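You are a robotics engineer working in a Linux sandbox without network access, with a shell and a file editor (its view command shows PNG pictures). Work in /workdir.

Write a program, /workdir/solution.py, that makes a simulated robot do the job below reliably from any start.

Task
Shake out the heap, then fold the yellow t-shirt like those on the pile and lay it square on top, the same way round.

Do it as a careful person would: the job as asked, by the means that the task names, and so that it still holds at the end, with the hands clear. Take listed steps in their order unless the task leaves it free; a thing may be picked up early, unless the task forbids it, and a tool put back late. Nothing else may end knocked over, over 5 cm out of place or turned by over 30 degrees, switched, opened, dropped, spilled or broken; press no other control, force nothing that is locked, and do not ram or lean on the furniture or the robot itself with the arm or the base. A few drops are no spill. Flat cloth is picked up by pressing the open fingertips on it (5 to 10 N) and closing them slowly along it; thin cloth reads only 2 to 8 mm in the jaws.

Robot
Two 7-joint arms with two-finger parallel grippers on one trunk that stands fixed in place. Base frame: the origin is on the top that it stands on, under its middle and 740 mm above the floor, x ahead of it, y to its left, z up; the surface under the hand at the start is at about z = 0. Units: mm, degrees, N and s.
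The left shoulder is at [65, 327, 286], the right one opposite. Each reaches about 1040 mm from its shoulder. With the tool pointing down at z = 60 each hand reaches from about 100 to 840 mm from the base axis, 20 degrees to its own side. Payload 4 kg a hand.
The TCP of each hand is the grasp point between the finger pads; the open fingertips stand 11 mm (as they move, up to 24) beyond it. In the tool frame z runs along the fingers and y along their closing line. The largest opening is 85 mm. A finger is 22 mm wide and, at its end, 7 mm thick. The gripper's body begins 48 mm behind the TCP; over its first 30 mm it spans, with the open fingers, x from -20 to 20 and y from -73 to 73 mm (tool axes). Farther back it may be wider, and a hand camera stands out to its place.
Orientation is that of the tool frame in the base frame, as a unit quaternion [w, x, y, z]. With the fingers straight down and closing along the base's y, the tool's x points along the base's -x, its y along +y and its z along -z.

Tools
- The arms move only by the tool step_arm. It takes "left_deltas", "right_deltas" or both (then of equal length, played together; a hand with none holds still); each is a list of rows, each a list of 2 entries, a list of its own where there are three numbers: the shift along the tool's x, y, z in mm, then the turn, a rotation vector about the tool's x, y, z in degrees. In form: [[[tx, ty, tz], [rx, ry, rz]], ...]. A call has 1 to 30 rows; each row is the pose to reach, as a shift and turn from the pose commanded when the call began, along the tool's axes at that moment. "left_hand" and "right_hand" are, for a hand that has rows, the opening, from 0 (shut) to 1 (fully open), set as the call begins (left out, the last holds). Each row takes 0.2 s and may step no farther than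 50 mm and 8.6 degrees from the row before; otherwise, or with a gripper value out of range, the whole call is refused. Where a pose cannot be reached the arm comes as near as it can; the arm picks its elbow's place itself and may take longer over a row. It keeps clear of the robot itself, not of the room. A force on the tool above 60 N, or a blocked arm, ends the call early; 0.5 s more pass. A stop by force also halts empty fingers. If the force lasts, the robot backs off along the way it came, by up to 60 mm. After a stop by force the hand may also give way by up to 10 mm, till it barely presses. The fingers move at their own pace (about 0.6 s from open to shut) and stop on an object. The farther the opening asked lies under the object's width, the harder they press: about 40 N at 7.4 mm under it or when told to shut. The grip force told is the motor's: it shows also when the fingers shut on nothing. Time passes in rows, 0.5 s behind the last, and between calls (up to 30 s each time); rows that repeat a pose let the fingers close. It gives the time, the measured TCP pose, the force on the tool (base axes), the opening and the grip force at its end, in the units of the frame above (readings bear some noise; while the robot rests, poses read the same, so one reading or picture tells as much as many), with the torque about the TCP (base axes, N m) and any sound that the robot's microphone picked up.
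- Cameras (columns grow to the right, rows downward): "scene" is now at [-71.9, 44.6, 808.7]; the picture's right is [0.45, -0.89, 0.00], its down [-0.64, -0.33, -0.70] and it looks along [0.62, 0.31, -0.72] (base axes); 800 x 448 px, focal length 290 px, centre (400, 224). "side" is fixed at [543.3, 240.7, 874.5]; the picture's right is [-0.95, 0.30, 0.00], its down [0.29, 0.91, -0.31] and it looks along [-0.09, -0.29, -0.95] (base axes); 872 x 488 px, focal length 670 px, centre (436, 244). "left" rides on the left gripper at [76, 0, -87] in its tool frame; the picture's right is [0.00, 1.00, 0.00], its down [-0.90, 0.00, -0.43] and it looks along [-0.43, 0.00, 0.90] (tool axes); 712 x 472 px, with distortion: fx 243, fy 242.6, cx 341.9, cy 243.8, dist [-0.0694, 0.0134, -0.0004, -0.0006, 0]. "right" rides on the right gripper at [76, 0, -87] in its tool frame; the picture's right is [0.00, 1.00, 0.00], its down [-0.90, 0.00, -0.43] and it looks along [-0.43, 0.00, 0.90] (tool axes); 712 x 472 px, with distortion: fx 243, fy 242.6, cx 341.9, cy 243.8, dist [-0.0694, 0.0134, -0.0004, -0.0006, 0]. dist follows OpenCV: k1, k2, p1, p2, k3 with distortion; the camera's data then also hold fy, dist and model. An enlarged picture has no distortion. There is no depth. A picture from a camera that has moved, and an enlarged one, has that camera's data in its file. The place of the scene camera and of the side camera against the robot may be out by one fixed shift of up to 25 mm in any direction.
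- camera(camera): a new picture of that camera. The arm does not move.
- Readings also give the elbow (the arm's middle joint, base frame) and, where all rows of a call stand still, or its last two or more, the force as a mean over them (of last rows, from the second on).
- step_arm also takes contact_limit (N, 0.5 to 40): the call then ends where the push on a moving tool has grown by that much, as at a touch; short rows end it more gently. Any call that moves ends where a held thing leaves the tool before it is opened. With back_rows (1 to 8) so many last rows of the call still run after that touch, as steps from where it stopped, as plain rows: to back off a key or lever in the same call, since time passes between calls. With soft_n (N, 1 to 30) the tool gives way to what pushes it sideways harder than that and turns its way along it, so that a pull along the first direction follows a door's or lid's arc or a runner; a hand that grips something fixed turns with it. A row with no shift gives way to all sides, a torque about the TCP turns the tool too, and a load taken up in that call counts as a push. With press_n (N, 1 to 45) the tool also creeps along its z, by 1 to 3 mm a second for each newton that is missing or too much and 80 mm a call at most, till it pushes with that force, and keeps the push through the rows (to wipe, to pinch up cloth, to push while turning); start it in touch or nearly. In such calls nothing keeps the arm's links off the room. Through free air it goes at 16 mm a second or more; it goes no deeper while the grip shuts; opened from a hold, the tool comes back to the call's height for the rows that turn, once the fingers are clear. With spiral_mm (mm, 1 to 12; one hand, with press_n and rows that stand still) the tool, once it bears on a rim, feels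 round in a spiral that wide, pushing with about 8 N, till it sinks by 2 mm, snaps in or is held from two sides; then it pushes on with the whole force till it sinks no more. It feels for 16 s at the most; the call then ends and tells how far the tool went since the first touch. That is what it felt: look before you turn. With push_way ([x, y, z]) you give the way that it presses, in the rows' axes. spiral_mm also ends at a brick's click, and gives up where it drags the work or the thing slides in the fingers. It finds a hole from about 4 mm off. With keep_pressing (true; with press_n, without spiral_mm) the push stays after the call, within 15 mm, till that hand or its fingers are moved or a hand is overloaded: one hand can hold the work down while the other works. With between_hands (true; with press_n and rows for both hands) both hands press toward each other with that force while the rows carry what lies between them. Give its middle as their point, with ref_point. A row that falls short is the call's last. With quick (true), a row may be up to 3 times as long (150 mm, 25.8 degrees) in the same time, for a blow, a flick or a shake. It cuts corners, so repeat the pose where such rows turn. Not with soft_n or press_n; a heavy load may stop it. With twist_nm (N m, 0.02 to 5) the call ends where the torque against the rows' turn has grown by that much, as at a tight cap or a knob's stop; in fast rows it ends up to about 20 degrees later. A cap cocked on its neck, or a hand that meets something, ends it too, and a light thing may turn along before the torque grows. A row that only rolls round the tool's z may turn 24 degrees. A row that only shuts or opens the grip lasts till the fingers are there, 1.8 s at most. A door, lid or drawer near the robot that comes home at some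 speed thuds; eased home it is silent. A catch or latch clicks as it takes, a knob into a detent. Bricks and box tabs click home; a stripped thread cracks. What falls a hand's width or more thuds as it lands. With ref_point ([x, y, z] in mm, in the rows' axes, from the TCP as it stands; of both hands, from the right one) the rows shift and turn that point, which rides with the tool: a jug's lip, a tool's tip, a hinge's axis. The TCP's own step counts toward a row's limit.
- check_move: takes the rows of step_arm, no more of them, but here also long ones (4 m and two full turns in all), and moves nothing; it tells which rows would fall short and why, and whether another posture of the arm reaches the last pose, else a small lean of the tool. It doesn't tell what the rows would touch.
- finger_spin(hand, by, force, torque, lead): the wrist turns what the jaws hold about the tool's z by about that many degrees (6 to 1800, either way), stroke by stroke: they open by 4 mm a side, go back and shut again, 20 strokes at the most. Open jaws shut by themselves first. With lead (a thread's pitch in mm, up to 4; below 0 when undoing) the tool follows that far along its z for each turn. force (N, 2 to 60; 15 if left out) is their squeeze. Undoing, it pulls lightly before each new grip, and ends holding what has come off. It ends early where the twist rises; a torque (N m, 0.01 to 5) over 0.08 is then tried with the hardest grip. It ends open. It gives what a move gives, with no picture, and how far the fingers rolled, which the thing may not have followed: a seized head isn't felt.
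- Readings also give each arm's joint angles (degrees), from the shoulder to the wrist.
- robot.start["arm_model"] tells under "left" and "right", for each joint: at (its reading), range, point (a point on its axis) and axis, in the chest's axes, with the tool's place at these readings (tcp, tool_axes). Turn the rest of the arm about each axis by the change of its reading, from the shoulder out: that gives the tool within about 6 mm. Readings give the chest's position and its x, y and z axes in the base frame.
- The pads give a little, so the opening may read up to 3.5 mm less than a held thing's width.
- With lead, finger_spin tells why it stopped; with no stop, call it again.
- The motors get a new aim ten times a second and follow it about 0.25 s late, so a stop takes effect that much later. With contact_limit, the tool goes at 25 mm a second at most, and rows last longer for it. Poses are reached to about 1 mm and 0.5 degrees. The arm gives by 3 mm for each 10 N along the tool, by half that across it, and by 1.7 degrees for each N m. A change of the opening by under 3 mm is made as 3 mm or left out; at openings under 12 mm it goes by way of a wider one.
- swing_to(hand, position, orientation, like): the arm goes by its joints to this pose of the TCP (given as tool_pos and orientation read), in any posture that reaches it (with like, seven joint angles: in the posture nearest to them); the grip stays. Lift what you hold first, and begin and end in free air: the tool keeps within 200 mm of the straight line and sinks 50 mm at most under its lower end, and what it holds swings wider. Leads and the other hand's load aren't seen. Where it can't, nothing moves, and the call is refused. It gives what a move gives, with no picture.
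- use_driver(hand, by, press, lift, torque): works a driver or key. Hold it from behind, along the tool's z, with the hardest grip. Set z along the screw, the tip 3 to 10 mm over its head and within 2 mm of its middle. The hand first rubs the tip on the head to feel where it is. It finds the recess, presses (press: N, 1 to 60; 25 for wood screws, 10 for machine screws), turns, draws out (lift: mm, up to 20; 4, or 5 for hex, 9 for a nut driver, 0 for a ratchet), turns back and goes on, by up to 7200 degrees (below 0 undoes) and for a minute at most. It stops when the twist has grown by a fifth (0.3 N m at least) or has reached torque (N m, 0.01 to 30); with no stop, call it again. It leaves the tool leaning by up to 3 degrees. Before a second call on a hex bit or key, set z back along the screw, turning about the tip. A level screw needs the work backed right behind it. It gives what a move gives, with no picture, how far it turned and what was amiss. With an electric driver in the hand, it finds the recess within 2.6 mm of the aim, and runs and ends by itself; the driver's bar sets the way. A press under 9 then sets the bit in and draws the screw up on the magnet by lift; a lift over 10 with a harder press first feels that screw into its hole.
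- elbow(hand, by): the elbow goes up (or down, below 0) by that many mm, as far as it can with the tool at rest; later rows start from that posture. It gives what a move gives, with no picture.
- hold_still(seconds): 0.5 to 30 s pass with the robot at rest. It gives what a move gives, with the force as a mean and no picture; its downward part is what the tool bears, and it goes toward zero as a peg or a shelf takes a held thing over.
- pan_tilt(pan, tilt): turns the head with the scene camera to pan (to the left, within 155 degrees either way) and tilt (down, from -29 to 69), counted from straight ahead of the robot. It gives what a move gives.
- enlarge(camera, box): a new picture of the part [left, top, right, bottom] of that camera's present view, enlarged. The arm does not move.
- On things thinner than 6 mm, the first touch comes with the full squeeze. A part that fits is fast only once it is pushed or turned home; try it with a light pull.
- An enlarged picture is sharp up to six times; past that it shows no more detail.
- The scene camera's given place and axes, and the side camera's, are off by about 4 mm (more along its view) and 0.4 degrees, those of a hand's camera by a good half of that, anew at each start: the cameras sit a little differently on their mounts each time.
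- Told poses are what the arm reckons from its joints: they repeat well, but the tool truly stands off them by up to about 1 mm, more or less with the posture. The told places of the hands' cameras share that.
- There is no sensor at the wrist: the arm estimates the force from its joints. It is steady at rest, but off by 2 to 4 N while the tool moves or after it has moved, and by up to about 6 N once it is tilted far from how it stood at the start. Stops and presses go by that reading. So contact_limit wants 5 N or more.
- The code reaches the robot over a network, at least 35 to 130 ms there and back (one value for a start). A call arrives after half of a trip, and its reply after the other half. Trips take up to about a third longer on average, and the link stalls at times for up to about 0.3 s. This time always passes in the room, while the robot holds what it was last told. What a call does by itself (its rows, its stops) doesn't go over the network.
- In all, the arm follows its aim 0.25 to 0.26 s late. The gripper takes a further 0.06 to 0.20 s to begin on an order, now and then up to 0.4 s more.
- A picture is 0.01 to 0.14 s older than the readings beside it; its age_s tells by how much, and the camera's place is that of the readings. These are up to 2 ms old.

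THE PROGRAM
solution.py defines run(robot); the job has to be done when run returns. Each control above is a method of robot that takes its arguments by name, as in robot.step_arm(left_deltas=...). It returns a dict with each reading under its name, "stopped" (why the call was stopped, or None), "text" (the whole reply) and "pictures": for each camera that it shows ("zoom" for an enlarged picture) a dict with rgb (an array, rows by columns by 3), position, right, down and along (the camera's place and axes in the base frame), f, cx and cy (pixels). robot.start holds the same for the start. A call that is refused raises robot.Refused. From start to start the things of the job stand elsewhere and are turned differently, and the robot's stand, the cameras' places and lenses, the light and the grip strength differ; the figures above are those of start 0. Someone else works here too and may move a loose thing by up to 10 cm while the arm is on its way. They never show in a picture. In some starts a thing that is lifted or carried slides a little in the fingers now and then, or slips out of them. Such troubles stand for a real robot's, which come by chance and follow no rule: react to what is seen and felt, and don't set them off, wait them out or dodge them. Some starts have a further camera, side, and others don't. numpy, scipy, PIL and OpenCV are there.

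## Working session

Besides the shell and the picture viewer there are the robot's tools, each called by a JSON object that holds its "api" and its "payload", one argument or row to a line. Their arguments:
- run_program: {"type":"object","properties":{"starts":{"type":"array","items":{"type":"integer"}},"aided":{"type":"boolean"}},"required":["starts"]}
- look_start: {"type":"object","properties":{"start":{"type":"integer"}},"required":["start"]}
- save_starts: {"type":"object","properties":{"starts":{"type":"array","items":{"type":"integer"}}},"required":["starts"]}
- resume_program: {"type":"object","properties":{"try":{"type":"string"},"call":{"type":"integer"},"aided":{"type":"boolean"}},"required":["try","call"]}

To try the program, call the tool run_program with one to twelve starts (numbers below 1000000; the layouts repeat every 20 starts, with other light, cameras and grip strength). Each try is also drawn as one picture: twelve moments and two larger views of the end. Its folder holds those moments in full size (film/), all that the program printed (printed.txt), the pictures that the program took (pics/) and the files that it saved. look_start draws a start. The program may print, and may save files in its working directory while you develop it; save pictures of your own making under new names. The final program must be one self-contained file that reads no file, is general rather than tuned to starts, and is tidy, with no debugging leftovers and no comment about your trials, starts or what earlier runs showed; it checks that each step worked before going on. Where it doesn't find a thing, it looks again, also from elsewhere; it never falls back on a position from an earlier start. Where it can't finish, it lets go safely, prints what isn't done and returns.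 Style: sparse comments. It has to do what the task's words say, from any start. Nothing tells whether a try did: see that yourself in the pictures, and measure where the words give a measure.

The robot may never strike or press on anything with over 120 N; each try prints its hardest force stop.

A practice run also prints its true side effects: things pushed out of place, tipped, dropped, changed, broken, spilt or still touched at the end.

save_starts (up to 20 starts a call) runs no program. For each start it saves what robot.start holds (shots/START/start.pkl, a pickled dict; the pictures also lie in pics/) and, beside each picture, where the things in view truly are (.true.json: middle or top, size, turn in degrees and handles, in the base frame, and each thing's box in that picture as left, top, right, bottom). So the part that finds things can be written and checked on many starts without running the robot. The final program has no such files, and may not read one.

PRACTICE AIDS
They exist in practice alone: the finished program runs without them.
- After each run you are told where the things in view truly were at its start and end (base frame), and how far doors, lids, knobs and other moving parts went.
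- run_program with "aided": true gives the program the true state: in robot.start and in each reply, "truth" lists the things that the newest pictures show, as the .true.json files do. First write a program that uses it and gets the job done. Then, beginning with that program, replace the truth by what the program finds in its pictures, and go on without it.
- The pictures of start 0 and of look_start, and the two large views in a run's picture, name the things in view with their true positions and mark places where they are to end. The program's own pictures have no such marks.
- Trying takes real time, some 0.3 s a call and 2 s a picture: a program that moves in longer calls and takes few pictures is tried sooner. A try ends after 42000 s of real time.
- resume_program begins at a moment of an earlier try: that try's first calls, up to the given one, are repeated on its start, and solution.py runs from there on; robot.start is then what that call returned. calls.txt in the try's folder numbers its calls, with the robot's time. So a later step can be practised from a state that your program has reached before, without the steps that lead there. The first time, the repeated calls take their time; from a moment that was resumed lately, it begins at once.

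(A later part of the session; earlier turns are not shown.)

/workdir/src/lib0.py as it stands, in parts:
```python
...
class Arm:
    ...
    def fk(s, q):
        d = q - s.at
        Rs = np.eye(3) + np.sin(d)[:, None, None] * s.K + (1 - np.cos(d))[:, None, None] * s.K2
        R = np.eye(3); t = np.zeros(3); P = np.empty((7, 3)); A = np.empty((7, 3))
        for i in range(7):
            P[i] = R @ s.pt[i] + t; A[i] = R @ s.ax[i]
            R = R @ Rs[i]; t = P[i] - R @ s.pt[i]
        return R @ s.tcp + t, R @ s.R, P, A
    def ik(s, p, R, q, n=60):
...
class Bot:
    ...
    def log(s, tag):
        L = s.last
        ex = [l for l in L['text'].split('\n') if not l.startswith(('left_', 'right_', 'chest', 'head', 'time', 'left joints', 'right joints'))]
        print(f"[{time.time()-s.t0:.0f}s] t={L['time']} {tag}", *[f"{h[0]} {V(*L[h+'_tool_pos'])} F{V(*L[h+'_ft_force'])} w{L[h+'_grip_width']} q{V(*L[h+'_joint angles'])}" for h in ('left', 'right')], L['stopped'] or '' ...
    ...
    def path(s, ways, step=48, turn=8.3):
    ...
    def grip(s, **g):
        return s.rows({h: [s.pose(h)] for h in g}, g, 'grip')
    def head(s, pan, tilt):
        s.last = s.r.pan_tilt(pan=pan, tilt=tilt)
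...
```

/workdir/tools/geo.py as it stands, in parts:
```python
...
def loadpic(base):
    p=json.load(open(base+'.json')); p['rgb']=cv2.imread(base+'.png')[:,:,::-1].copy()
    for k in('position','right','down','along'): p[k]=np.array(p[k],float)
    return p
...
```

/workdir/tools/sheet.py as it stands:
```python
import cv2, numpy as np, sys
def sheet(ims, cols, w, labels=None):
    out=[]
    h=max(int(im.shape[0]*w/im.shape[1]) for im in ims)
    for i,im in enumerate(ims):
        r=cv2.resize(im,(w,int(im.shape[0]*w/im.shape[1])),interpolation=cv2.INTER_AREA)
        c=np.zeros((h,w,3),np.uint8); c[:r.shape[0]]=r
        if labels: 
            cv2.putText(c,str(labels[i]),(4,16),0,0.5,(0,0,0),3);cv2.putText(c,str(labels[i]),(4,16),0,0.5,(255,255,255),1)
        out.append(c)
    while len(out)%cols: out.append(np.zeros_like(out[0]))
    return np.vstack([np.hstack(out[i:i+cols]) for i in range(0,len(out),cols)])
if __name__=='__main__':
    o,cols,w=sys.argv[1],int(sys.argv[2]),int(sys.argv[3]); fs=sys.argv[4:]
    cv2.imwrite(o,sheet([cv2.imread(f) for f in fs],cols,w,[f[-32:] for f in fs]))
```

```bash
cd /workdir; cat > src/vision.py <<'E'
# ---------------------------------------------------------------- pictures

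def project(pic, pts):
    d = np.asarray(pts, float) - pic['position']
    z = d @ pic['along']
    x, y = d @ pic['right'] / np.maximum(z, 1), d @ pic['down'] / np.maximum(z, 1)
    ok = z > 10
    if pic.get('dist') is not None:
        k1, k2, p1, p2, k3 = pic['dist']
        r = np.minimum(x * x + y * y, 5)
        ok &= r < 5
        s = 1 + r * (k1 + r * (k2 + r * k3))
        x, y = x * s + 2 * p1 * x * y + p2 * (r + 2 * x * x), y * s + p1 * (r + 2 * y * y) + 2 * p2 * x * y
    u, v = pic['cx'] + pic['f'] * x, pic['cy'] + pic.get('fy', pic['f']) * y
    return np.where(ok, u, -1e4), np.where(ok, v, -1e4)


def sample(pic, pts, image=None):
    """The picture's values at these places, and whether each is in view."""
    image = pic['rgb'] if image is None else image
    u, v = project(pic, pts)
    seen = (u > 1) & (v > 1) & (u < image.shape[1] - 1) & (v < image.shape[0] - 1)
    u, v = (np.clip(c - .5, -9, 9999).astype(np.float32) for c in (u, v))
    return cv2.remap(image, u, v, cv2.INTER_LINEAR, borderMode=cv2.BORDER_REPLICATE), seen


class Grid:
    """A level raster: columns along the heading, rows along the heading plus 90 degrees."""

    def __init__(self, centre, half, res, heading=0.0):
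        self.centre, self.res = np.array(centre[:2], float), res
        self.axes = np.array([way(heading), way(heading + 90)])
        self.n = int(half / res)
        k = np.arange(-self.n, self.n + 1)
        self.xy = self.place(np.stack(np.meshgrid(k, k), -1) + self.n)

    def place(self, cell):
        return self.centre + (np.asarray(cell, float) - self.n) * self.res @ self.axes

    def cell(self, xy):
        return (np.asarray(xy, float)[..., :2] - self.centre) @ self.axes.T / self.res + self.n

    def at(self, z):
        return np.dstack([self.xy, np.broadcast_to(z, self.xy.shape[:2])])

    def fill(self, polygon):
        mask = np.zeros(self.xy.shape[:2], np.uint8)
        return cv2.fillPoly(mask, [np.round(self.cell(polygon) * 8).astype(np.int32)], 1, shift=3) > 0


def disc(radius):
    n = 2 * int(round(radius)) + 1
    return cv2.getStructuringElement(cv2.MORPH_ELLIPSE, (n, n))


def morph(mask, op, radius):
    return cv2.morphologyEx(mask.astype(np.uint8), op, disc(radius)) > 0


def yellow(rgb):
    h, s, v = np.moveaxis(cv2.cvtColor(np.ascontiguousarray(rgb), cv2.COLOR_RGB2HSV_FULL).astype(float), -1, 0)
    h *= 360 / 256
    return (h > 29) & (h < 62) & (s > 125) & (v > 35)


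def find_table(pics, inside):
    """The top's outline as four (outward normal, offset) pairs; inside: places known to be on it."""
    def edges(heading, res):
        grid = Grid((250, 0), 1000, res, heading)
        out = []
        for pic in pics:
            rgb, seen = sample(pic, grid.at(0), cv2.GaussianBlur(pic['rgb'], (0, 0), 1))
            out.append((np.log(rgb.astype(np.float32) + 12), morph(seen, cv2.MORPH_ERODE, 3)))
        return grid, out

    def sides(heading, res):
        grid, views = edges(heading, res)
        cells = grid.cell(inside)
        lo, hi = cells.min(0).astype(int), cells.max(0).astype(int)
        found, total = [], 0
        for axis in (0, 1):
            span = slice(max(lo[1 - axis], 0), hi[1 - axis])
            votes = weight = 0
            for im, seen in views:
                if axis:
                    im, seen = im.transpose(1, 0, 2), seen.T
                im, seen = cv2.blur(np.ascontiguousarray(im[span]), (1, int(60 / res))), seen[span]
                step = np.linalg.norm(np.roll(im, 1, 1) - np.roll(im, -1, 1), axis=2)
                step = np.clip((step - .015) / .08, 0, 1) * seen
                near = ndi.maximum_filter1d(step, int(24 / res), axis=1)
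                votes, weight = votes + (step + near).sum(0) / 2, weight + seen.sum(0)
            score = votes / (weight + 250 / res)
            inner = ndi.uniform_filter1d(score, int(80 / res))
            for sign, start in ((-1, lo[axis]), (1, hi[axis])):
                k = start + sign * np.arange(int(450 / res))
                k = k[(k > 0) & (k < len(score))]
                gain = score[k] - inner[np.clip(k - sign * int(60 / res), 0, len(score) - 1)]
                best = k[np.argmax(gain)] if gain.max() > .2 else start + sign * 50 / res
                normal = sign * grid.axes[axis]
                found.append((normal, normal @ grid.centre + sign * (best - grid.n) * res))
                total += gain.max()
        return total, found

    heading = max(np.arange(0, 90, 3.0), key=lambda a: sides(a, 12)[0])
    return max((sides(heading + d, 5) for d in np.arange(-2, 2.1, 1)), key=lambda s: s[0])[1]
E
cat > src/head.py <<'E'
import numpy as np
import cv2
from scipy import ndimage as ndi, optimize
from scipy.spatial.transform import Rotation as Rot

UP = np.array([0.0, 0.0, 1.0])


def vec(*a):
    return np.hstack(a).astype(float)


def unit(v):
    return np.asarray(v, float) / (np.linalg.norm(v) + 1e-9)


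def way(degrees):
    return np.array([np.cos(np.radians(degrees)), np.sin(np.radians(degrees))])


def bearing(v):
    return np.degrees(np.arctan2(v[1], v[0]))


E
cat > tools/t_table.py <<'E'
import sys,pickle,json,time; sys.path.insert(0,'tools')
from sheet import sheet
exec(open('src/head.py').read()+open('src/vision.py').read())
ims=[];TB={}
for i in range(20):
    s=pickle.load(open(f'shots/{i}/start.pkl','rb'))
    T=json.load(open(f'shots/{i}/pics/000_scene.true.json'))['things']+json.load(open(f'shots/{i}/pics/000_right.true.json'))['things']+json.load(open(f'shots/{i}/pics/000_left.true.json'))['things']
    inside=[(0,0),(60,330),(60,-330)]+[t['centre'][:2] for t in T]
    t=time.time()
    tb=find_table([s['pictures'][c] for c in('scene','left','right')],np.array(inside,float))
    TB[i]=tb
    print(i,[(round(bearing(n)),round(d)) for n,d in tb],time.time()-t)
    g=Grid((250,0),900,4,90)
    o=sample(s['pictures']['scene'],g.at(0))[0][:,:,::-1].copy()
    for n,d in tb:
        a=g.cell(n*d+3000*np.array([-n[1],n[0]])).astype(int); b=g.cell(n*d-3000*np.array([-n[1],n[0]])).astype(int)
        cv2.line(o,tuple(a),tuple(b),(0,0,255),1)
    ims.append(o[:,::-1])
cv2.imwrite('v/a.png',sheet(ims,5,360,list(range(20))))
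pickle.dump(TB,open('tools/tables.pkl','wb'))
E
python3 tools/t_table.py
```

```text
0 [(-134, 246), (46, 659), (-44, 535), (136, 625)] 0.43965768814086914
1 [(-135, 243), (45, 762), (-45, 477), (135, 338)] 0.33722805976867676
2 [(-135, 243), (45, 812), (-45, 382), (135, 423)] 0.36130356788635254
3 [(-135, 243), (45, 717), (-45, 377), (135, 413)] 0.34594225883483887
4 [(-136, 240), (44, 470), (-46, 529), (134, 241)] 0.30408620834350586
5 [(-135, 243), (45, 462), (-45, 527), (135, 278)] 0.3064389228820801
6 [(-135, 283), (45, 527), (-45, 767), (135, 238)] 0.3408074378967285
7 [(-136, 240), (44, 710), (-46, 424), (134, 386)] 0.34709739685058594
8 [(-135, 243), (45, 347), (-45, 537), (135, 268)] 0.3174126148223877
9 [(-135, 243), (45, 982), (-45, 377), (135, 438)] 0.3605811595916748
10 [(-136, 240), (44, 775), (-46, 479), (134, 336)] 0.3691394329071045
11 [(-136, 240), (44, 935), (-46, 429), (134, 241)] 0.352555513381958
12 [(-135, 243), (45, 662), (-45, 532), (135, 238)] 0.34157609939575195
13 [(-135, 243), (45, 712), (-45, 437), (135, 373)] 0.3436543941497803
14 [(-135, 243), (45, 462), (-45, 532), (135, 238)] 0.324599027633667
15 [(-137, 232), (43, 663), (-47, 530), (133, 645)] 0.33257532119750977
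16 [(-135, 328), (45, 477), (-45, 662), (135, 238)] 0.3158740997314453
17 [(-135, 243), (45, 462), (-45, 537), (135, 238)] 0.3051488399505615
18 [(-135, 243), (45, 952), (-45, 382), (135, 433)] 0.31781506538391113
19 [(-135, 243), (45, 957), (-45, 332), (135, 483)] 0.3075566291809082
```

View /workdir/v/a.png

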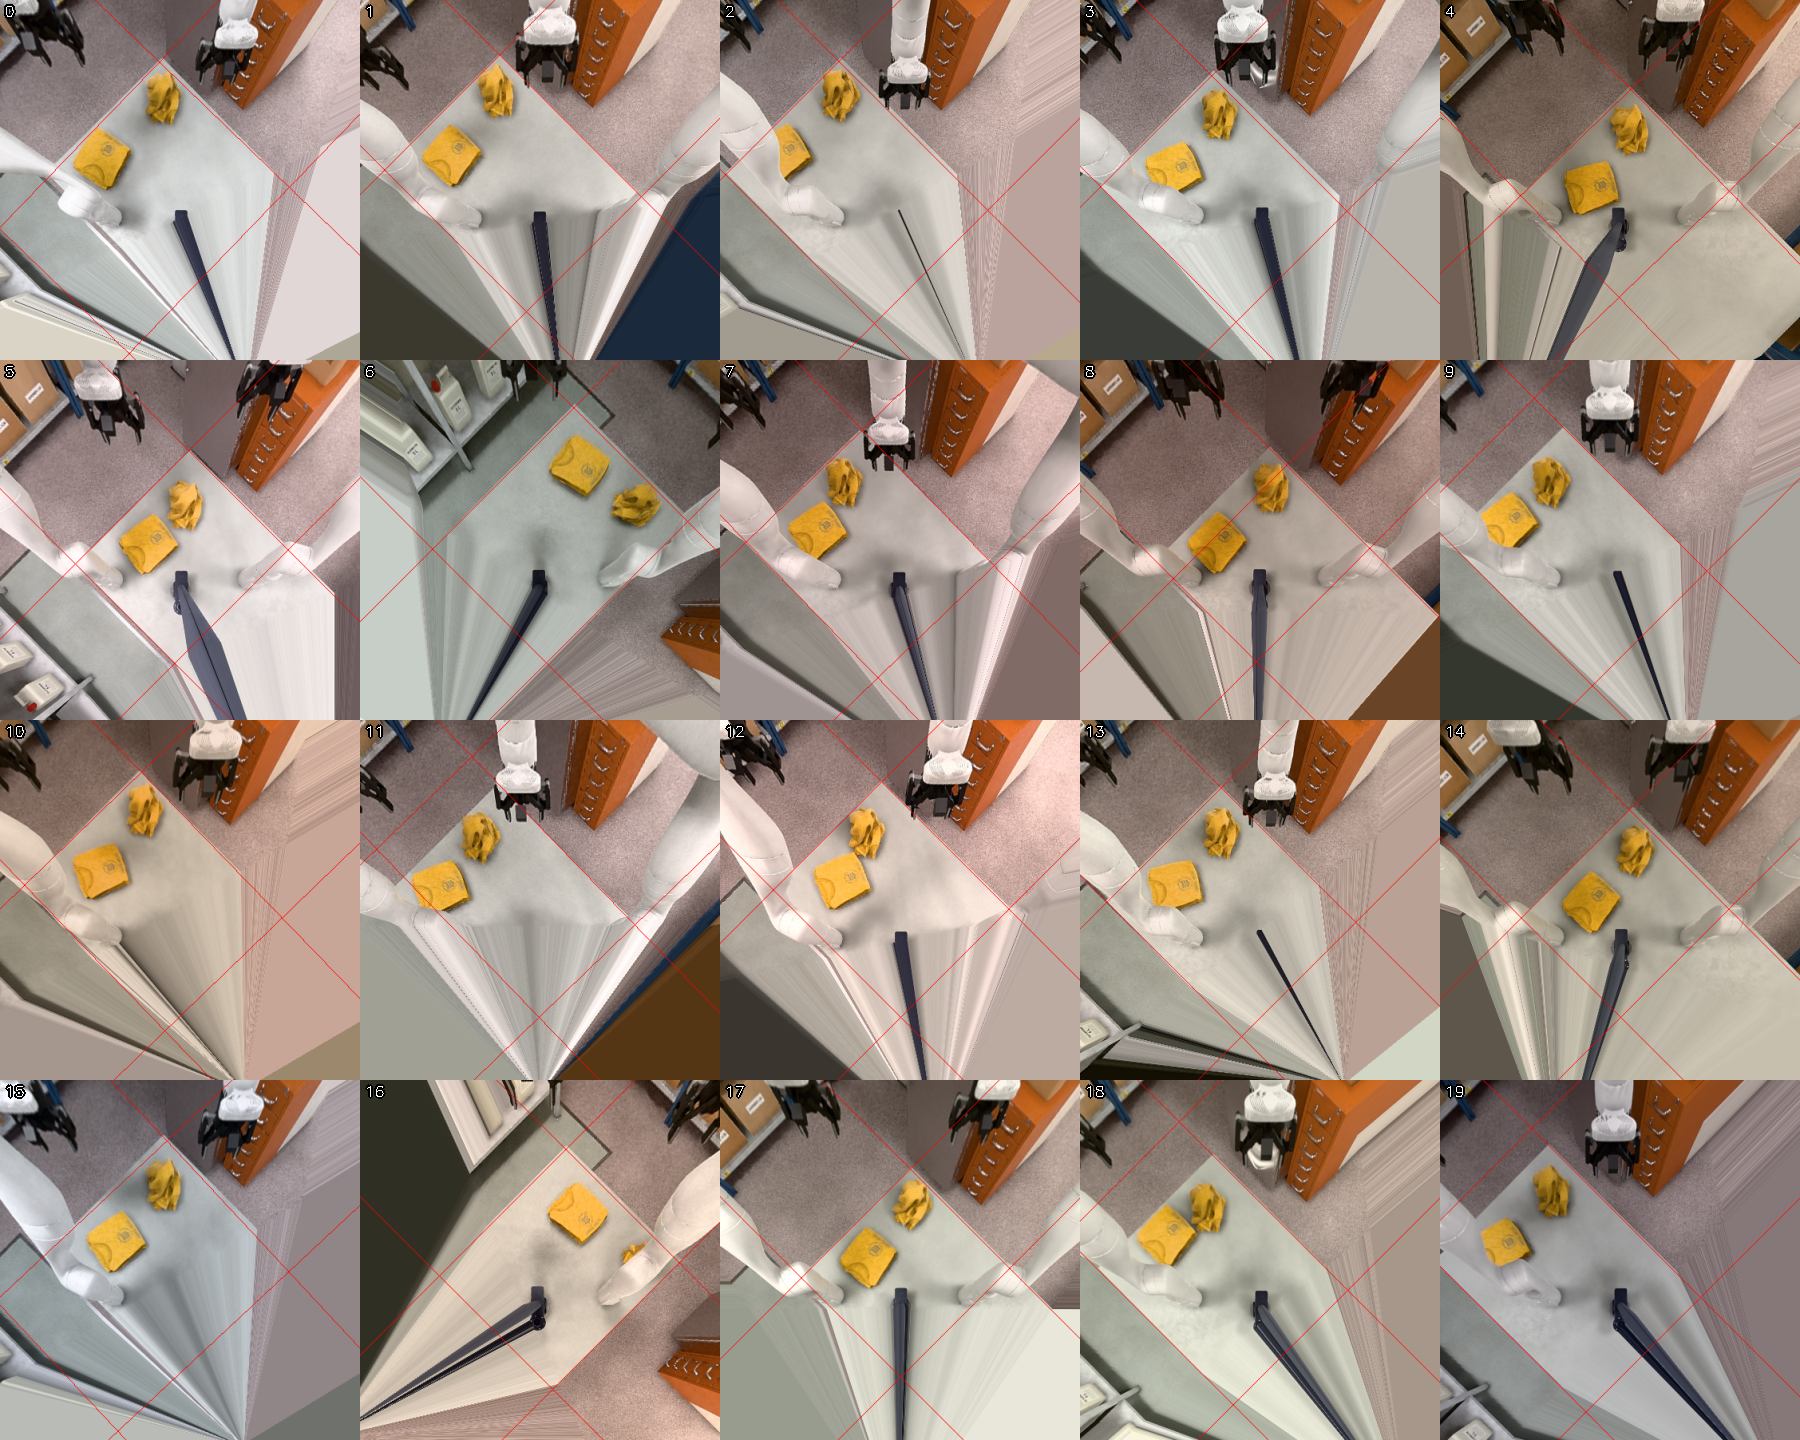

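```bash
cd /workdir; cat > src/motion.py <<'E'
# ---------------------------------------------------------------- arms

HANDS = ('left', 'right')
OTHER = {'left': 'right', 'right': 'left'}


def wrap(degrees, span=360.0):
    return (degrees + span / 2) % span - span / 2


class Arms:
    """Moves the hands through poses [x, y, z, yaw, tilt].

    Yaw is the bearing of the hand's camera side; tilt leans the fingers away from the shoulder
    and grows by itself where the arm would not reach otherwise.
    """

    def __init__(self, robot):
        self.robot, self.now = robot, robot.start
        self.shoulder, self.links = {}, {}
        for hand in HANDS:
            model = robot.start['arm_model'][hand]
            joints = np.array(model['point']) + robot.start['chest position']
            self.shoulder[hand] = vec(joints[0][:2], joints[1][2])
            ends = np.vstack([joints[[1, 3, 5]], vec(model['tcp']) + robot.start['chest position']])
            self.links[hand] = np.linalg.norm(np.diff(ends, axis=0), axis=1)
        self.pose = {}

    def place(self, hand):
        return vec(self.now[hand + '_tool_pos'])

    def turn(self, hand):
        return Rot.from_quat(np.roll(self.now[hand + '_orientation'], -1))

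    def width(self, hand):
        return self.now[hand + '_grip_width']

    def force(self, hand):
        return vec(self.now[hand + '_ft_force'])

    def heading(self, hand, p):
        return bearing(vec(p)[:2] - self.shoulder[hand][:2])

    def jaw_yaw(self, hand, p, closing):
        """The yaw that closes the jaws along this bearing with the wrist nearest its middle."""
        heading = self.heading(hand, p)
        return heading + wrap(closing + 90 - heading, 180)

    def bends(self, hand, p, tilt):
        """Shoulder, elbow and wrist angles with the elbow straight above the arm's line."""
        upper, fore, tool = self.links[hand]
        d = vec(p)[:3] - self.shoulder[hand]
        r = np.hypot(d[0], d[1]) - tool * np.sin(np.radians(tilt))
        z = d[2] + tool * np.cos(np.radians(tilt))
        elbow = np.arccos(np.clip((r * r + z * z - upper ** 2 - fore ** 2) / (2 * upper * fore), -1, 1))
        shoulder = np.arctan2(r, z) - np.arctan2(fore * np.sin(elbow), upper + fore * np.cos(elbow))
        return np.degrees(shoulder), np.degrees(elbow), 180 - tilt - np.degrees(shoulder + elbow)

    def lean(self, hand, p, wanted=0.0):
        """The reachable tilt nearest to the wanted one, or None."""
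        tilts = np.arange(-50, 100, .5)
        _, elbow, wrist = self.bends(hand, p, tilts)
        tilts = tilts[(elbow > 30) & (elbow < 138) & (np.abs(wrist) < 106)]
        return tilts[np.argmin(np.abs(tilts - wanted))] if len(tilts) else None

    def orientation(self, hand, pose):
        tilt = self.lean(hand, pose, pose[4])
        axis = vec(way(self.heading(hand, pose) - 90), 0)
        return (Rot.from_rotvec(axis * (pose[4] if tilt is None else tilt), degrees=True)
                * Rot.from_euler('ZX', [pose[3], 180], degrees=True))

    def swing(self, hand, pose):
        bends = self.bends(hand, pose, self.lean(hand, pose, pose[4]))
        side = 1 if hand == 'right' else -1
        heading = self.heading(hand, pose)
        like = [side * heading, bends[0], 0, bends[1], 0, bends[2], side * wrap(heading - pose[3])]
        self.now = self.robot.swing_to(hand=hand, position=pose[:3].tolist(), like=[float(a) for a in like],
                                       orientation=np.roll(self.orientation(hand, pose).as_quat(), 1).tolist())
        self.pose[hand] = pose

    def rows(self, ways, step, twist):
        """Cuts a list of {hand: pose} into rows no longer than step and twist."""
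        hands = [h for h in HANDS if any(h in w for w in ways)]
        at = {h: self.pose[h] for h in hands}
        rows = [{h: (self.place(h), self.turn(h)) for h in hands}]
        for goal in ways:
            goal = {h: goal.get(h, at[h]) for h in hands}
            fine = [rows[-1]]
            n = int(max(np.abs(goal[h] - at[h]).max() for h in hands) / 12) + 1
            for k in np.arange(1, n + 1) / n:
                poses = {h: at[h] + (goal[h] - at[h]) * k for h in hands}
                fine.append({h: (p[:3], self.orientation(h, p)) for h, p in poses.items()})
            cost = np.cumsum([0] + [max(max(np.linalg.norm(b[h][0] - a[h][0]) / step,
                                            np.degrees((a[h][1].inv() * b[h][1]).magnitude()) / twist)
                                        for h in hands) + 1e-6 for a, b in zip(fine, fine[1:])])
            for c in np.linspace(0, cost[-1], int(np.ceil(cost[-1])) + 1)[1:]:
                i = min(np.searchsorted(cost, c), n)
                a, b, k = fine[i - 1], fine[i], (c - cost[i - 1]) / (cost[i] - cost[i - 1])
                rows.append({h: (a[h][0] + k * (b[h][0] - a[h][0]),
                                 a[h][1] * Rot.from_rotvec(k * (a[h][1].inv() * b[h][1]).as_rotvec())) for h in hands})
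            at = goal
        return rows[1:], at

    def move(self, *ways, step=46, grip=None, **options):
        """Runs through the poses; tells whether the hands got to the last."""
        quick = step > 48
        ways = list(ways) + [{h: self.pose[h] for h in grip or {} if not any(h in w for w in ways)}] * 0
        for hand in grip or {}:
            ways[0] = {hand: self.pose[hand], **ways[0]}
        rows, goal = self.rows(ways, step, 16 if quick else 8)
        if quick:
            options['quick'] = True
        for first in range(0, len(rows), 30):
            part, call = rows[first:first + 30], {}
            for hand in goal:
                origin, back = self.place(hand), self.turn(hand).inv()
                call[hand + '_deltas'] = [[back.apply(r[hand][0] - origin).tolist(),
                                           (back * r[hand][1]).as_rotvec(degrees=True).tolist()] for r in part]
                if hand in (grip or {}):
                    call[hand + '_hand'] = grip[hand] / 85
            self.now = self.robot.step_arm(**call, **options)
            if self.now['stopped'] or any(np.linalg.norm(self.place(h) - part[-1][h][0]) > 25 for h in goal):
                break
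        arrived = all(np.linalg.norm(self.place(h) - goal[h][:3]) < 12 for h in goal)
        for hand, pose in goal.items():
            self.pose[hand] = pose if arrived else self.read_pose(hand, pose[3])
        return arrived

    def read_pose(self, hand, near):
        p, turn = self.place(hand), self.turn(hand)
        out = way(self.heading(hand, p))
        fingers = turn.apply(UP)
        tilt = np.degrees(np.arctan2(fingers[:2] @ out, -fingers[2]))
        level = Rot.from_rotvec(vec(out[1], -out[0], 0) * -tilt, degrees=True) * turn
        return vec(p, near + wrap(bearing(level.apply([1, 0, 0])) - near), tilt)

    def at(self, hand, xy=None, z=None, yaw=None, tilt=None):
        """The hand's present pose with these parts changed."""
        p = self.pose[hand]
        return vec(p[:2] if xy is None else xy[:2], *[old if new is None else new for old, new in zip(p[2:], (z, yaw, tilt))])

    def picture(self, camera, box=None):
        if box is None:
            return self.robot.camera(camera=camera)['pictures'][camera]
        return self.robot.enlarge(camera=camera, box=[int(b) for b in box])['pictures']['zoom']
E
cat > src/devlog.py <<'E'
import time, pickle, sys, traceback
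np.set_printoptions(precision=0, suppress=True, linewidth=200)
class Logged:
    def __init__(s, robot):
        s.r = robot; s.start = robot.start; s.Refused = robot.Refused; s.t0 = time.time(); s.n = 0; s.truth = None; s.all = robot.start.get('truth')
        s.keep(robot.start)
    def keep(s, r):
        T = [t for t in r.get('truth') or [] if 'own_corners' in t]
        if T: s.truth = T[0]
        return bool(T)
    def __getattr__(s, name):
        def call(**kw):
            L = getattr(s.r, name)(**kw); s.n += 1
            who = [f.name for f in traceback.extract_stack()[:-1] if f.name not in ('move', 'picture', 'call', '<module>', 'run', '<listcomp>', '<genexpr>', 'swing')][-2:]
            if name in ('camera', 'enlarge'):
                if s.keep(L): print(f"  #{s.n} {name} {kw['camera']} truth", np.array(s.truth['own_corners']).astype(int).tolist(), np.array(s.truth['neck']).astype(int).tolist(), s.truth['lies_open'], s.truth['top_z'], flush=True)
                else: print(f"  #{s.n} {name} {kw['camera']}", flush=True)
            elif 'time' in L:
                ex = [l for l in L['text'].split('\n') if not l.startswith(('left_', 'right_', 'chest', 'head', 'time', 'left joints', 'right joints'))]
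                n = len(kw.get('left_deltas') or kw.get('right_deltas') or [])
                hs = [h for h in ('left', 'right') if h + '_deltas' in kw or kw.get('hand') == h]
                print(f"  #{s.n} [{time.time()-s.t0:.0f}] t={L['time']} {'/'.join(who)} {name if name != 'step_arm' else n}", *[f"{h[0].upper()}{vec(L[h+'_tool_pos'])} F{vec(L[h+'_ft_force'])} w{L[h+'_grip_width']} q{vec(L[h+'_joint angles'])}" for h in hs], 'STOP ' + str(L['stopped']) if L['stopped'] else '', 'NOTE ' + str(ex) if ex else '', flush=True)
            return L
        return call

E
cat > tools/mock.py <<'E'
"Kinematic stand-in for the robot: checks row limits and reach."
import sys,pickle,numpy as np; sys.path.insert(0,'/workdir/src')
from lib0 import Arm,Rot
class Refused(Exception): pass
class Mock:
    Refused=Refused
    def __init__(s,i):
        s.start=pickle.load(open(f'/workdir/shots/{i}/start.pkl','rb'))
        import json
        T={}
        for c in ('scene','left','right'):
            for t in json.load(open(f'/workdir/shots/{i}/pics/000_{c}.true.json'))['things']: T[tuple(t['centre'])]=t
        s.start['truth']=list(T.values())
        s.A={h:Arm(s.start['arm_model'][h],np.array(s.start['chest position'])) for h in('left','right')}
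        s.q={h:np.radians(s.start[h+'_joint angles']) for h in s.A}; s.w={h:85. for h in s.A}; s.t=0; s.bad=[]; s.minsep=1e9
    def read(s,text=''):
        L={'time':round(s.t,1),'stopped':None,'text':'time'+text,'pictures':{}}
        for h,a in s.A.items():
            p,R,P,_=a.fk(s.q[h])
            L[h+'_tool_pos']=np.round(p,1).tolist(); L[h+'_orientation']=np.round(np.roll(Rot.from_matrix(R).as_quat(),1),3).tolist()
            L[h+'_ft_force']=[0,0,0]; L[h+'_grip_width']=s.w[h]; L[h+'_grip_force']=0; L[h+'_joint angles']=np.degrees(s.q[h]).round(1).tolist(); L[h+'_elbow']=P[3].tolist()
        return L
    def swing_to(s,hand,position,orientation,like=None):
        q,e=s.A[hand].ik(np.array(position),Rot.from_quat(np.roll(orientation,-1)),np.radians(like),200)
        if e>2: raise Refused('swing')
        if np.abs(np.degrees(q)-like).max()>8: print('like differs',np.degrees(q),like)
        s.q[hand]=q; s.t+=3; return s.read()
    def sep(s):
        pts={}
        for h,a in s.A.items():
            p,R,P,_=a.fk(s.q[h]); c=[]
            for A,B,r in((P[1],P[3],48),(P[3],P[5],45),(P[5],p-R[:,2]*110,45),(p-R[:,2]*110,p-R[:,2]*48,40),(p-R[:,2]*48,p,12)):
                c+=[np.r_[A+(B-A)*k,r] for k in np.linspace(0,1,8)]
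            c+=[np.r_[p+R@[76,0,-87],25],np.r_[p+R@[55,0,-160],30]]+[np.r_[p+R@[0,k*(25+s.w[h]*.35),-50],20] for k in(-1,1)]
            pts[h]=np.array(c)
        a,b=pts['left'],pts['right']
        d=(np.linalg.norm(a[:,None,:3]-b[None,:,:3],axis=2)-a[:,None,3]-b[None,:,3]).min()
        mast=np.array([[0,0,50],[40,0,100],[0,0,150]]+[[-z*.08,0,z] for z in range(200,850,50)])
        m=min((np.linalg.norm(c[:,None,:3]-mast[None],axis=2)-c[:,None,3]-45).min() for c in(a,b))
        return d,m
    def step_arm(s,**kw):
        hs=[h for h in s.A if h+'_deltas' in kw]; n=len(kw[hs[0]+'_deltas']); assert 1<=n<=30
        k=3 if kw.get('quick') else 1; txt=''
        assert not(kw.get('quick') and ('press_n' in kw or 'soft_n' in kw))
        base={h:s.A[h].fk(s.q[h])[:2] for h in hs}; prev={h:(np.zeros(3),Rot.identity()) for h in hs}
        for h in s.A:
            if h+'_hand' in kw: assert h in hs and 0<=kw[h+'_hand']<=1; s.w[h]=max(4.,85*kw[h+'_hand'])
        for i in range(n):
            dt=.2
            for h in hs:
                assert len(kw[h+'_deltas'])==n
                t,r=kw[h+'_deltas'][i]; t=np.array(t); r=Rot.from_rotvec(r,degrees=True)
                if np.linalg.norm(t-prev[h][0])>50*k or np.degrees((prev[h][1].inv()*r).magnitude())>8.6*k: raise Refused(f'row {i} {np.linalg.norm(t-prev[h][0])} {np.degrees((prev[h][1].inv()*r).magnitude())}')
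                prev[h]=(t,r); p,R=base[h]
                q0=s.q[h].copy(); q=q0.copy(); q[2]*=.8
                q,e=s.A[h].ik(p+R@t,Rot.from_matrix(R)*r,q)
                dt=max(dt,np.degrees(np.abs(q-q0)).max()/60); s.q[h]=q
                if e>3: txt+=f'\n{h} short row {i} by {e:.0f} q {np.degrees(q).round()}'
            s.t+=dt
            d,m=s.sep()
            if d<10 or m<10: txt+=f'\nrow {i} close: arms {d:.0f} mast {m:.0f}'
            if txt: break
        if txt: s.bad.append(txt)
        s.t+=.5; return s.read(txt)
    def pan_tilt(s,**kw): s.t+=1.5; return s.read()
    def hold_still(s,seconds): s.t+=seconds; return s.read()
    def camera(s,camera): return {'pictures':{camera:s.start['pictures'][camera]},'text':''}
    def enlarge(s,camera,box): return {'pictures':{'zoom':s.start['pictures'][camera]},'text':''}
E
cat > src/e3.py <<'E'
TAB = {(623,85):(0,659,535),(666,207):(1,762,477),(638,301):(2,812,382),(537,203):(3,717,390),(469,-51):(4,470,529),(412,-22):(5,462,527),(527,269):(7,710,424),(480,-55):(8,470,537),(518,326):(9,770,377),(660,170):(10,775,479),(532,274):(11,720,429),(566,164):(12,662,532),(557,192):(13,712,437),(468,-64):(14,462,532),(580,90):(15,663,530),(500,-57):(17,462,537),(490,256):(18,765,382),(554,319):(19,815,332)}
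def ST(s, t): return way(45) * s + way(-45) * t
MOCK = False
def run(robot):
    robot = Logged(robot); A = Arms(robot)
    c = vec(robot.truth['centre'])
    idx, a, b = TAB[min(TAB, key=lambda k: np.hypot(*(c[:2] - k)))]
    pile = [t for t in robot.all if 'yaw' in t][0]
    pc = vec(pile['centre'])[:2]; ppoly = [pc + way(pile['yaw']) * i * 135 + way(pile['yaw'] + 90) * j * 150 for i, j in ((1, 1), (1, -1), (-1, -1), (-1, 1))]
    opening = (60, 40)[idx % 2]
    print('layout', idx, 'opening', opening)
    A.swing('left', vec(330, 330, 430, 0, 0)); A.swing('right', vec(330, -250, 430, 15, 0))
    A.now = robot.pan_tilt(pan=0, tilt=60)
    for cam in ('scene', 'left', 'right'): A.picture(cam)
    t0 = b - 190; s0 = 20 if b > 500 else 110; s1 = min(a - 60, s0 + 470)
    def pinch(h, xy, closing, w=opening):
        yaw = A.jaw_yaw(h, xy, closing)
        A.move({h: vec(xy, 110, yaw, 0)}, step=90, grip={h: w})
        tip = 24 - (57 - np.sqrt(57 ** 2 - (w / 2 - 5) ** 2))
        A.move({h: A.at(h, z=tip + 12)}, {h: A.at(h, z=tip + 4)})
        A.move({h: A.at(h)}, {h: A.at(h)}, press_n=7)
        A.pose[h][2] = A.place(h)[2]
        A.move({h: A.at(h)}, press_n=7, grip={h: 0})
        A.pose[h][2] = A.place(h)[2]
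    def tail(h, direction, near):
        pic = A.picture(h)
        if MOCK: return near
        g = Grid(near, 450, 2)
        rgb, seen = sample(pic, g.at(8)); m = morph(yellow(rgb) & seen & ~g.fill(ppoly), cv2.MORPH_OPEN, 2)
        m &= (g.xy @ way(45) < a) & (g.xy @ way(-45) < b)
        lab, n = ndi.label(m); m = lab == 1 + np.argmax(ndi.sum(m, lab, range(1, n + 1)))
        P = g.xy[m]; d = P @ direction; tip = P[d.argmax()]
        Q = P[np.linalg.norm(P - tip, axis=1) < 45]
        out = tip + unit(Q.mean(0) - tip) * 22
        print('tail', tip, out); return out
    def natural(h, xy, z, tilt=0): return vec(xy, z, A.heading(h, xy), tilt)
    R, L = 'right', 'left'
    far = np.linalg.norm(c[:2] - A.shoulder[R][:2]) > 800
    h = L if far else R
    A.move({h: natural(h, c[:2], 200)}, {h: natural(h, c[:2], 85)}, grip={h: 60}, step=90)
    A.move({h: A.at(h)}, grip={h: 0})
    ends = {R: (s1 - 40, s0 + 30), L: (s0 + 40, s1)}
    for k in range(2):
        o = OTHER[h]; sa, sb = ends[h]; top = (330, 680)[k]; low = (110, 200)[k]
        sb = sa + np.sign(sb - sa) * min(abs(sb - sa), top - low)
        rest = natural(o, A.shoulder[o][:2] + way(20 if o == L else -20) * 300, 380)
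        A.move({h: A.at(h, z=200), o: rest}, {h: natural(h, ST(sa, t0), top)}, step=70, grip={o: 85})
        if k: A.picture('scene')
        A.move({h: natural(h, ST(sb, t0), low)})
        guess = ST(sa + np.sign(sb - sa) * 40, t0)
        A.move({o: natural(o, guess - np.sign(sb - sa) * way(45) * 40, 260)}, step=90)
        A.picture('scene')
        p = tail(o, -np.sign(sb - sa) * way(45), guess)
        pinch(o, p, -45)
        A.picture(o)
        if k == 0:
            A.move({h: A.at(h, z=low + 20)}, grip={h: 85})
        h = o
    def stretch(span, z, lim):
        mid = vec(400, 0 if b > 500 else 100)
        pose = lambda d: {h: vec(mid + vec(0, sg * d / 2), z, 0, 0) for h, sg in ((L, 1), (R, -1))}
        A.move({h: A.at(h, z=max(200, A.pose[h][2])) for h in HANDS}, pose(span), step=60)
        f0 = A.force(R)[1] - A.force(L)[1]
        A.move(pose(lim), contact_limit=7, step=25)
        d = np.linalg.norm(A.place(L) - A.place(R)); print('SPAN', d, A.force(R)[1] - A.force(L)[1] - f0)
        A.now = robot.pan_tilt(pan=0 if b > 500 else 10, tilt=45)
        A.picture('scene', (230, 100, 570, 400))
        return d
    d = stretch(500, 450, 720) - 15
    sm = max(s0 + 230, d / 2 - 60)
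    line = lambda t, z: {h: vec(ST(sm + sg * d / 2, t), z, A.jaw_yaw(h, ST(sm + sg * d / 2, t0), -45) if h == R else 45, 0) for h, sg in ((L, 1), (R, -1))}
    A.move(line(b - 360, 420), line(b - 20, 70))
    A.now = robot.pan_tilt(pan=0, tilt=60)
    A.picture('scene', (200, 60, 600, 400))
    C = np.array(robot.truth['own_corners'])
    held = {h: int(np.argmin(np.linalg.norm(C - A.place(h), axis=1))) for h in HANDS}
    print('HELD', held, [np.linalg.norm(C[held[h]] - A.place(h)) for h in HANDS])
    want_hem = idx % 3 == 0
    h = [h for h in HANDS if (held[h] < 2) != want_hem]
    h = h[0] if h else L
    A.move({h: A.at(h, z=100)}, grip={h: 85})
    guess = ST(sm, b - 250)
    A.move({h: A.at(h, z=250)}, {h: natural(h, guess, 380)}, step=90)
    p = tail(h, -way(-45), guess)
    if want_hem and not MOCK:
        C = np.array(robot.truth['own_corners']); p = C[1 - held[OTHER[h]] % 2][:2]; p = p + unit(vec(robot.truth['centre'])[:2] - p) * 20
    pinch(h, p, 45)
    d = stretch(280 if want_hem else 430, 560, 650) - 15
    tm = b - 190
    line = lambda s, z: {h: vec(ST(s, tm + sg * d / 2), z, 20, 0) for h, sg in ((L, -1), (R, 1))}
    A.move(line(s0 + 10, 520), line(s1 + 20, 45))
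    A.move({h: A.at(h) for h in HANDS}, grip={L: 50, R: 50})
    A.move({h: A.at(h, z=150) for h in HANDS}, {L: natural(L, ST(s0 + 250, tm), 430), R: natural(R, vec(250, -500), 400)}, step=90, grip={L: 85, R: 85})
    A.picture(L)
    A.move({L: natural(L, vec(250, 500), 400)}, step=100)
    A.picture('scene', (200, 60, 600, 400))
E
cat src/head.py src/devlog.py src/vision.py src/motion.py src/e3.py > solution.py
cat > tools/t_mock.py <<'E'
import sys,io,contextlib; sys.path[:0]=['/workdir','/workdir/tools']
import solution, mock
solution.MOCK=True
for i in map(int,sys.argv[1:]):
    m=mock.Mock(i); f=io.StringIO()
    try:
        with contextlib.redirect_stdout(f): solution.run(m)
    except Exception as e:
        print(f.getvalue()[-1500:]); raise
    out=f.getvalue().split('\n')
    print(i,'time',round(m.t))
    for l in out:
        if len(sys.argv)==2 or 'NOTE' in l or 'differs' in l: print(l)
E
python3 tools/t_mock.py 4
```

```text
4 time 62
layout 4 opening 60
  #1 [0] t=3  swing_to L[330. 330. 430.] F[0. 0. 0.] w85.0 q[-0. -6.  0. 89.  0. 96.  0.]  
  #2 [0] t=6  swing_to R[ 330. -250.  430.] F[0. 0. 0.] w85.0 q[16. -4.  0. 88. -0. 96. -1.]  
  #3 [0] t=7.5  pan_tilt  
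  #4 camera scene
  #5 camera left
  #6 camera right
  #7 [0] t=9.2  6 R[469. -51.  85.] F[0. 0. 0.] w60.00000000000001 q[31. 40. -5. 94.  4. 47. -4.]  
  #8 [0] t=9.9  1 R[469. -51.  85.] F[0. 0. 0.] w4.0 q[31. 40. -5. 94.  4. 47. -3.]  
  #9 [0] t=11.4  5 L[342. 433. 380.] F[0. 0. 0.] w85.0 q[-12.  -2.   7.  95.   0.  87.  -0.] R[501.  22. 330.] F[0. 0. 0.] w4.0 q[37. 37. -4. 51.  2. 93. -1.]  
  #10 [0] t=13.4  7 R[ 346. -134.  110.] F[0. 0. 0.] w4.0 q[ 33.  23.  -2. 121.   1.  36.  -1.]  
  #11 [0] t=15.1  6 L[501.  22. 260.] F[0. 0. 0.] w85.0 q[ 27.  34. -15.  69.   9.  78.  -6.]  
  #12 camera scene
  #13 camera left
  #14 [0] t=16.8 pinch 5 L[473.  -6. 110.] F[0. 0. 0.] w60.00000000000001 q[ 43.  41.   7.  85.  -6.  55. -80.]  
  #15 [0] t=17.9 pinch 3 L[473.  -6.  22.] F[0. 0. 0.] w60.00000000000001 q[ 42.  49.   5.  88.  -5.  43. -80.]  
  #16 [0] t=18.8 pinch 2 L[473.  -6.  22.] F[0. 0. 0.] w60.00000000000001 q[ 42.  49.   4.  88.  -5.  43. -80.]  
  #17 [0] t=19.5 pinch 1 L[473.  -6.  22.] F[0. 0. 0.] w4.0 q[ 41.  49.   4.  88.  -4.  43. -80.]  
  #18 camera left
  #19 [0] t=20.2  1 R[ 345. -134.  130.] F[0. 0. 0.] w85.0 q[ 33.  20.  -2. 120.   1.  40.  -1.]  
  #20 [0] t=23.7  15 L[ 282. -198.  680.] F[0. 0. 0.] w4.0 q[ 62.  18. -12.  30.   7.  88.  -2.] R[ 342. -432.  380.] F[0. 0. 0.] w85.0 q[-12.  -2.   8.  95.   0.  87.  -0.]  
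  #21 camera scene
  #22 [0] t=27.0  14 L[529.  50. 200.] F[0. 0. 0.] w4.0 q[32. 37.  3. 74. -2. 69.  2.]  
  #23 [0] t=28.3  4 R[ 282. -197.  260.] F[0. 0. 0.] w85.0 q[ 12.  -3. -18. 119.  -1.  64.   2.]  
  #24 camera scene
  #25 camera right
  #26 [0] t=29.3 pinch 2 R[ 311. -169.  110.] F[0. 0. 0.] w60.00000000000001 q[ 20.  19. -15. 129.   9.  32.   3.]  
  #27 [0] t=30.4 pinch 3 R[ 310. -169.   22.] F[0. 0. 0.] w60.00000000000001 q[ 28.  33.  -6. 134.  14.  13.  -2.]  
  #28 [0] t=31.3 pinch 2 R[ 310. -169.   22.] F[0. 0. 0.] w60.00000000000001 q[ 28.  33.  -6. 134.  14.  13.  -2.]  
  #29 [0] t=32.0 pinch 1 R[ 310. -169.   22.] F[0. 0. 0.] w4.0 q[ 28.  33.  -6. 134.  14.  13.  -1.]  
  #30 camera right
  #31 [0] t=34.4 stretch 9 L[400. 250. 450.] F[0. 0. 0.] w4.0 q[ 20.   5.   8.  75.  -1. 100. -12.] R[ 400. -250.  450.] F[0. 0. 0.] w4.0 q[ 14.   5.   1.  75.  -0. 100. -13.]  
  #32 [0] t=35.9 stretch 5 L[400. 360. 450.] F[0. 0. 0.] w4.0 q[  5.   4.  11.  76.  -1. 100.   6.] R[ 400. -360.  450.] F[0. 0. 0.] w4.0 q[  1.   4.   7.  76.  -0. 100.   6.]  
SPAN 720.0000069444444 0.0
  #33 [0] t=37.4 stretch pan_tilt  
  #34 enlarge scene
  #35 [0] t=41.9  20 L[816.  96.  70.] F[0. 0. 0.] w4.0 q[ 18.  71.   2.  30.  -2.  64. -61.] R[ 318. -402.   70.] F[0. 0. 0.] w4.0 q[ -4.  22.  15. 138. -16.  21.  78.]  
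  #36 [0] t=43.4  pan_tilt  
  #37 enlarge scene
HELD {'left': 3, 'right': 2} [np.float64(290.83488442757346), np.float64(382.17836150153767)]
  #38 [0] t=44.1  1 L[816.  96. 100.] F[0. 0. 0.] w85.0 q[ 18.  68.   2.  31.  -2.  64. -61.]  
  #39 [0] t=46.3  8 L[404.   9. 380.] F[0. 0. 0.] w85.0 q[ 35.  23. -13.  65.   5.  93.  -4.]  
  #40 camera left
  #41 [0] t=47.6 pinch 4 L[404.  10. 110.] F[0. 0. 0.] w60.00000000000001 q[38. 35. -8. 98.  6. 48. -3.]  
  #42 [0] t=48.7 pinch 3 L[404.  10.  22.] F[0. 0. 0.] w60.00000000000001 q[ 40.  44.  -5. 101.   6.  35.  -3.]  
  #43 [0] t=49.6 pinch 2 L[404.  10.  22.] F[0. 0. 0.] w60.00000000000001 q[ 40.  44.  -4. 101.   5.  35.  -2.]  
  #44 [0] t=50.3 pinch 1 L[404.  10.  22.] F[0. 0. 0.] w4.0 q[ 40.  44.  -4. 101.   5.  35.  -2.]  
  #45 [0] t=52.8 stretch 10 L[400. 215. 560.] F[0. 0. 0.] w4.0 q[ 26.   2.   8.  59.  -0. 106. -18.] R[ 400. -215.  560.] F[0. 0. 0.] w4.0 q[ 16.   2.  -3.  59.   0. 106. -18.]  
  #46 [0] t=54.3 stretch 5 L[400. 325. 560.] F[0. 0. 0.] w4.0 q[ 13.  -1.  12.  62.   0. 106.  -1.] R[ 400. -325.  560.] F[0. 0. 0.] w4.0 q[  6.  -1.   6.  62.   0. 106.  -1.]  
SPAN 650.0000076923077 0.0
  #47 [0] t=55.8 stretch pan_tilt  
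  #48 enlarge scene
  #49 [0] t=58.7  25 L[ 36.   6. 520.] F[0. 0. 0.] w4.0 q[  38.    2.  -58.   66.    2.  106. -115.] R[ 485. -443.  520.] F[0. 0. 0.] w4.0 q[-12.  14.   5.  51.  -1. 106.  36.]  NOTE ['row 10 close: arms 279 mast -1']
  #50 [0] t=59.4  1 L[ 36.   6. 520.] F[0. 0. 0.] w50.0 q[  43.    1.  -52.   66.    1.  106. -115.] R[ 485. -443.  520.] F[0. 0. 0.] w50.0 q[-13.  14.   4.  51.  -1. 106.  36.]  NOTE ['row 0 close: arms 264 mast -1']
  #51 [0] t=60.2  11 L[ 36.   6. 446.] F[0. 0. 0.] w85.0 q[  44.   -3.  -45.   83.   -3.   92. -110.] R[ 485. -443.  446.] F[0. 0. 0.] w85.0 q[-13.  11.   3.  69.  -1.  91.  36.]  NOTE ['row 0 close: arms 241 mast -7']
  #52 camera left
  #53 [0] t=62.3  6 L[250. 500. 400.] F[0. 0. 0.] w85.0 q[ 50. -28.  54.  98.  23.  99. -38.]  
  #54 enlarge scene
```

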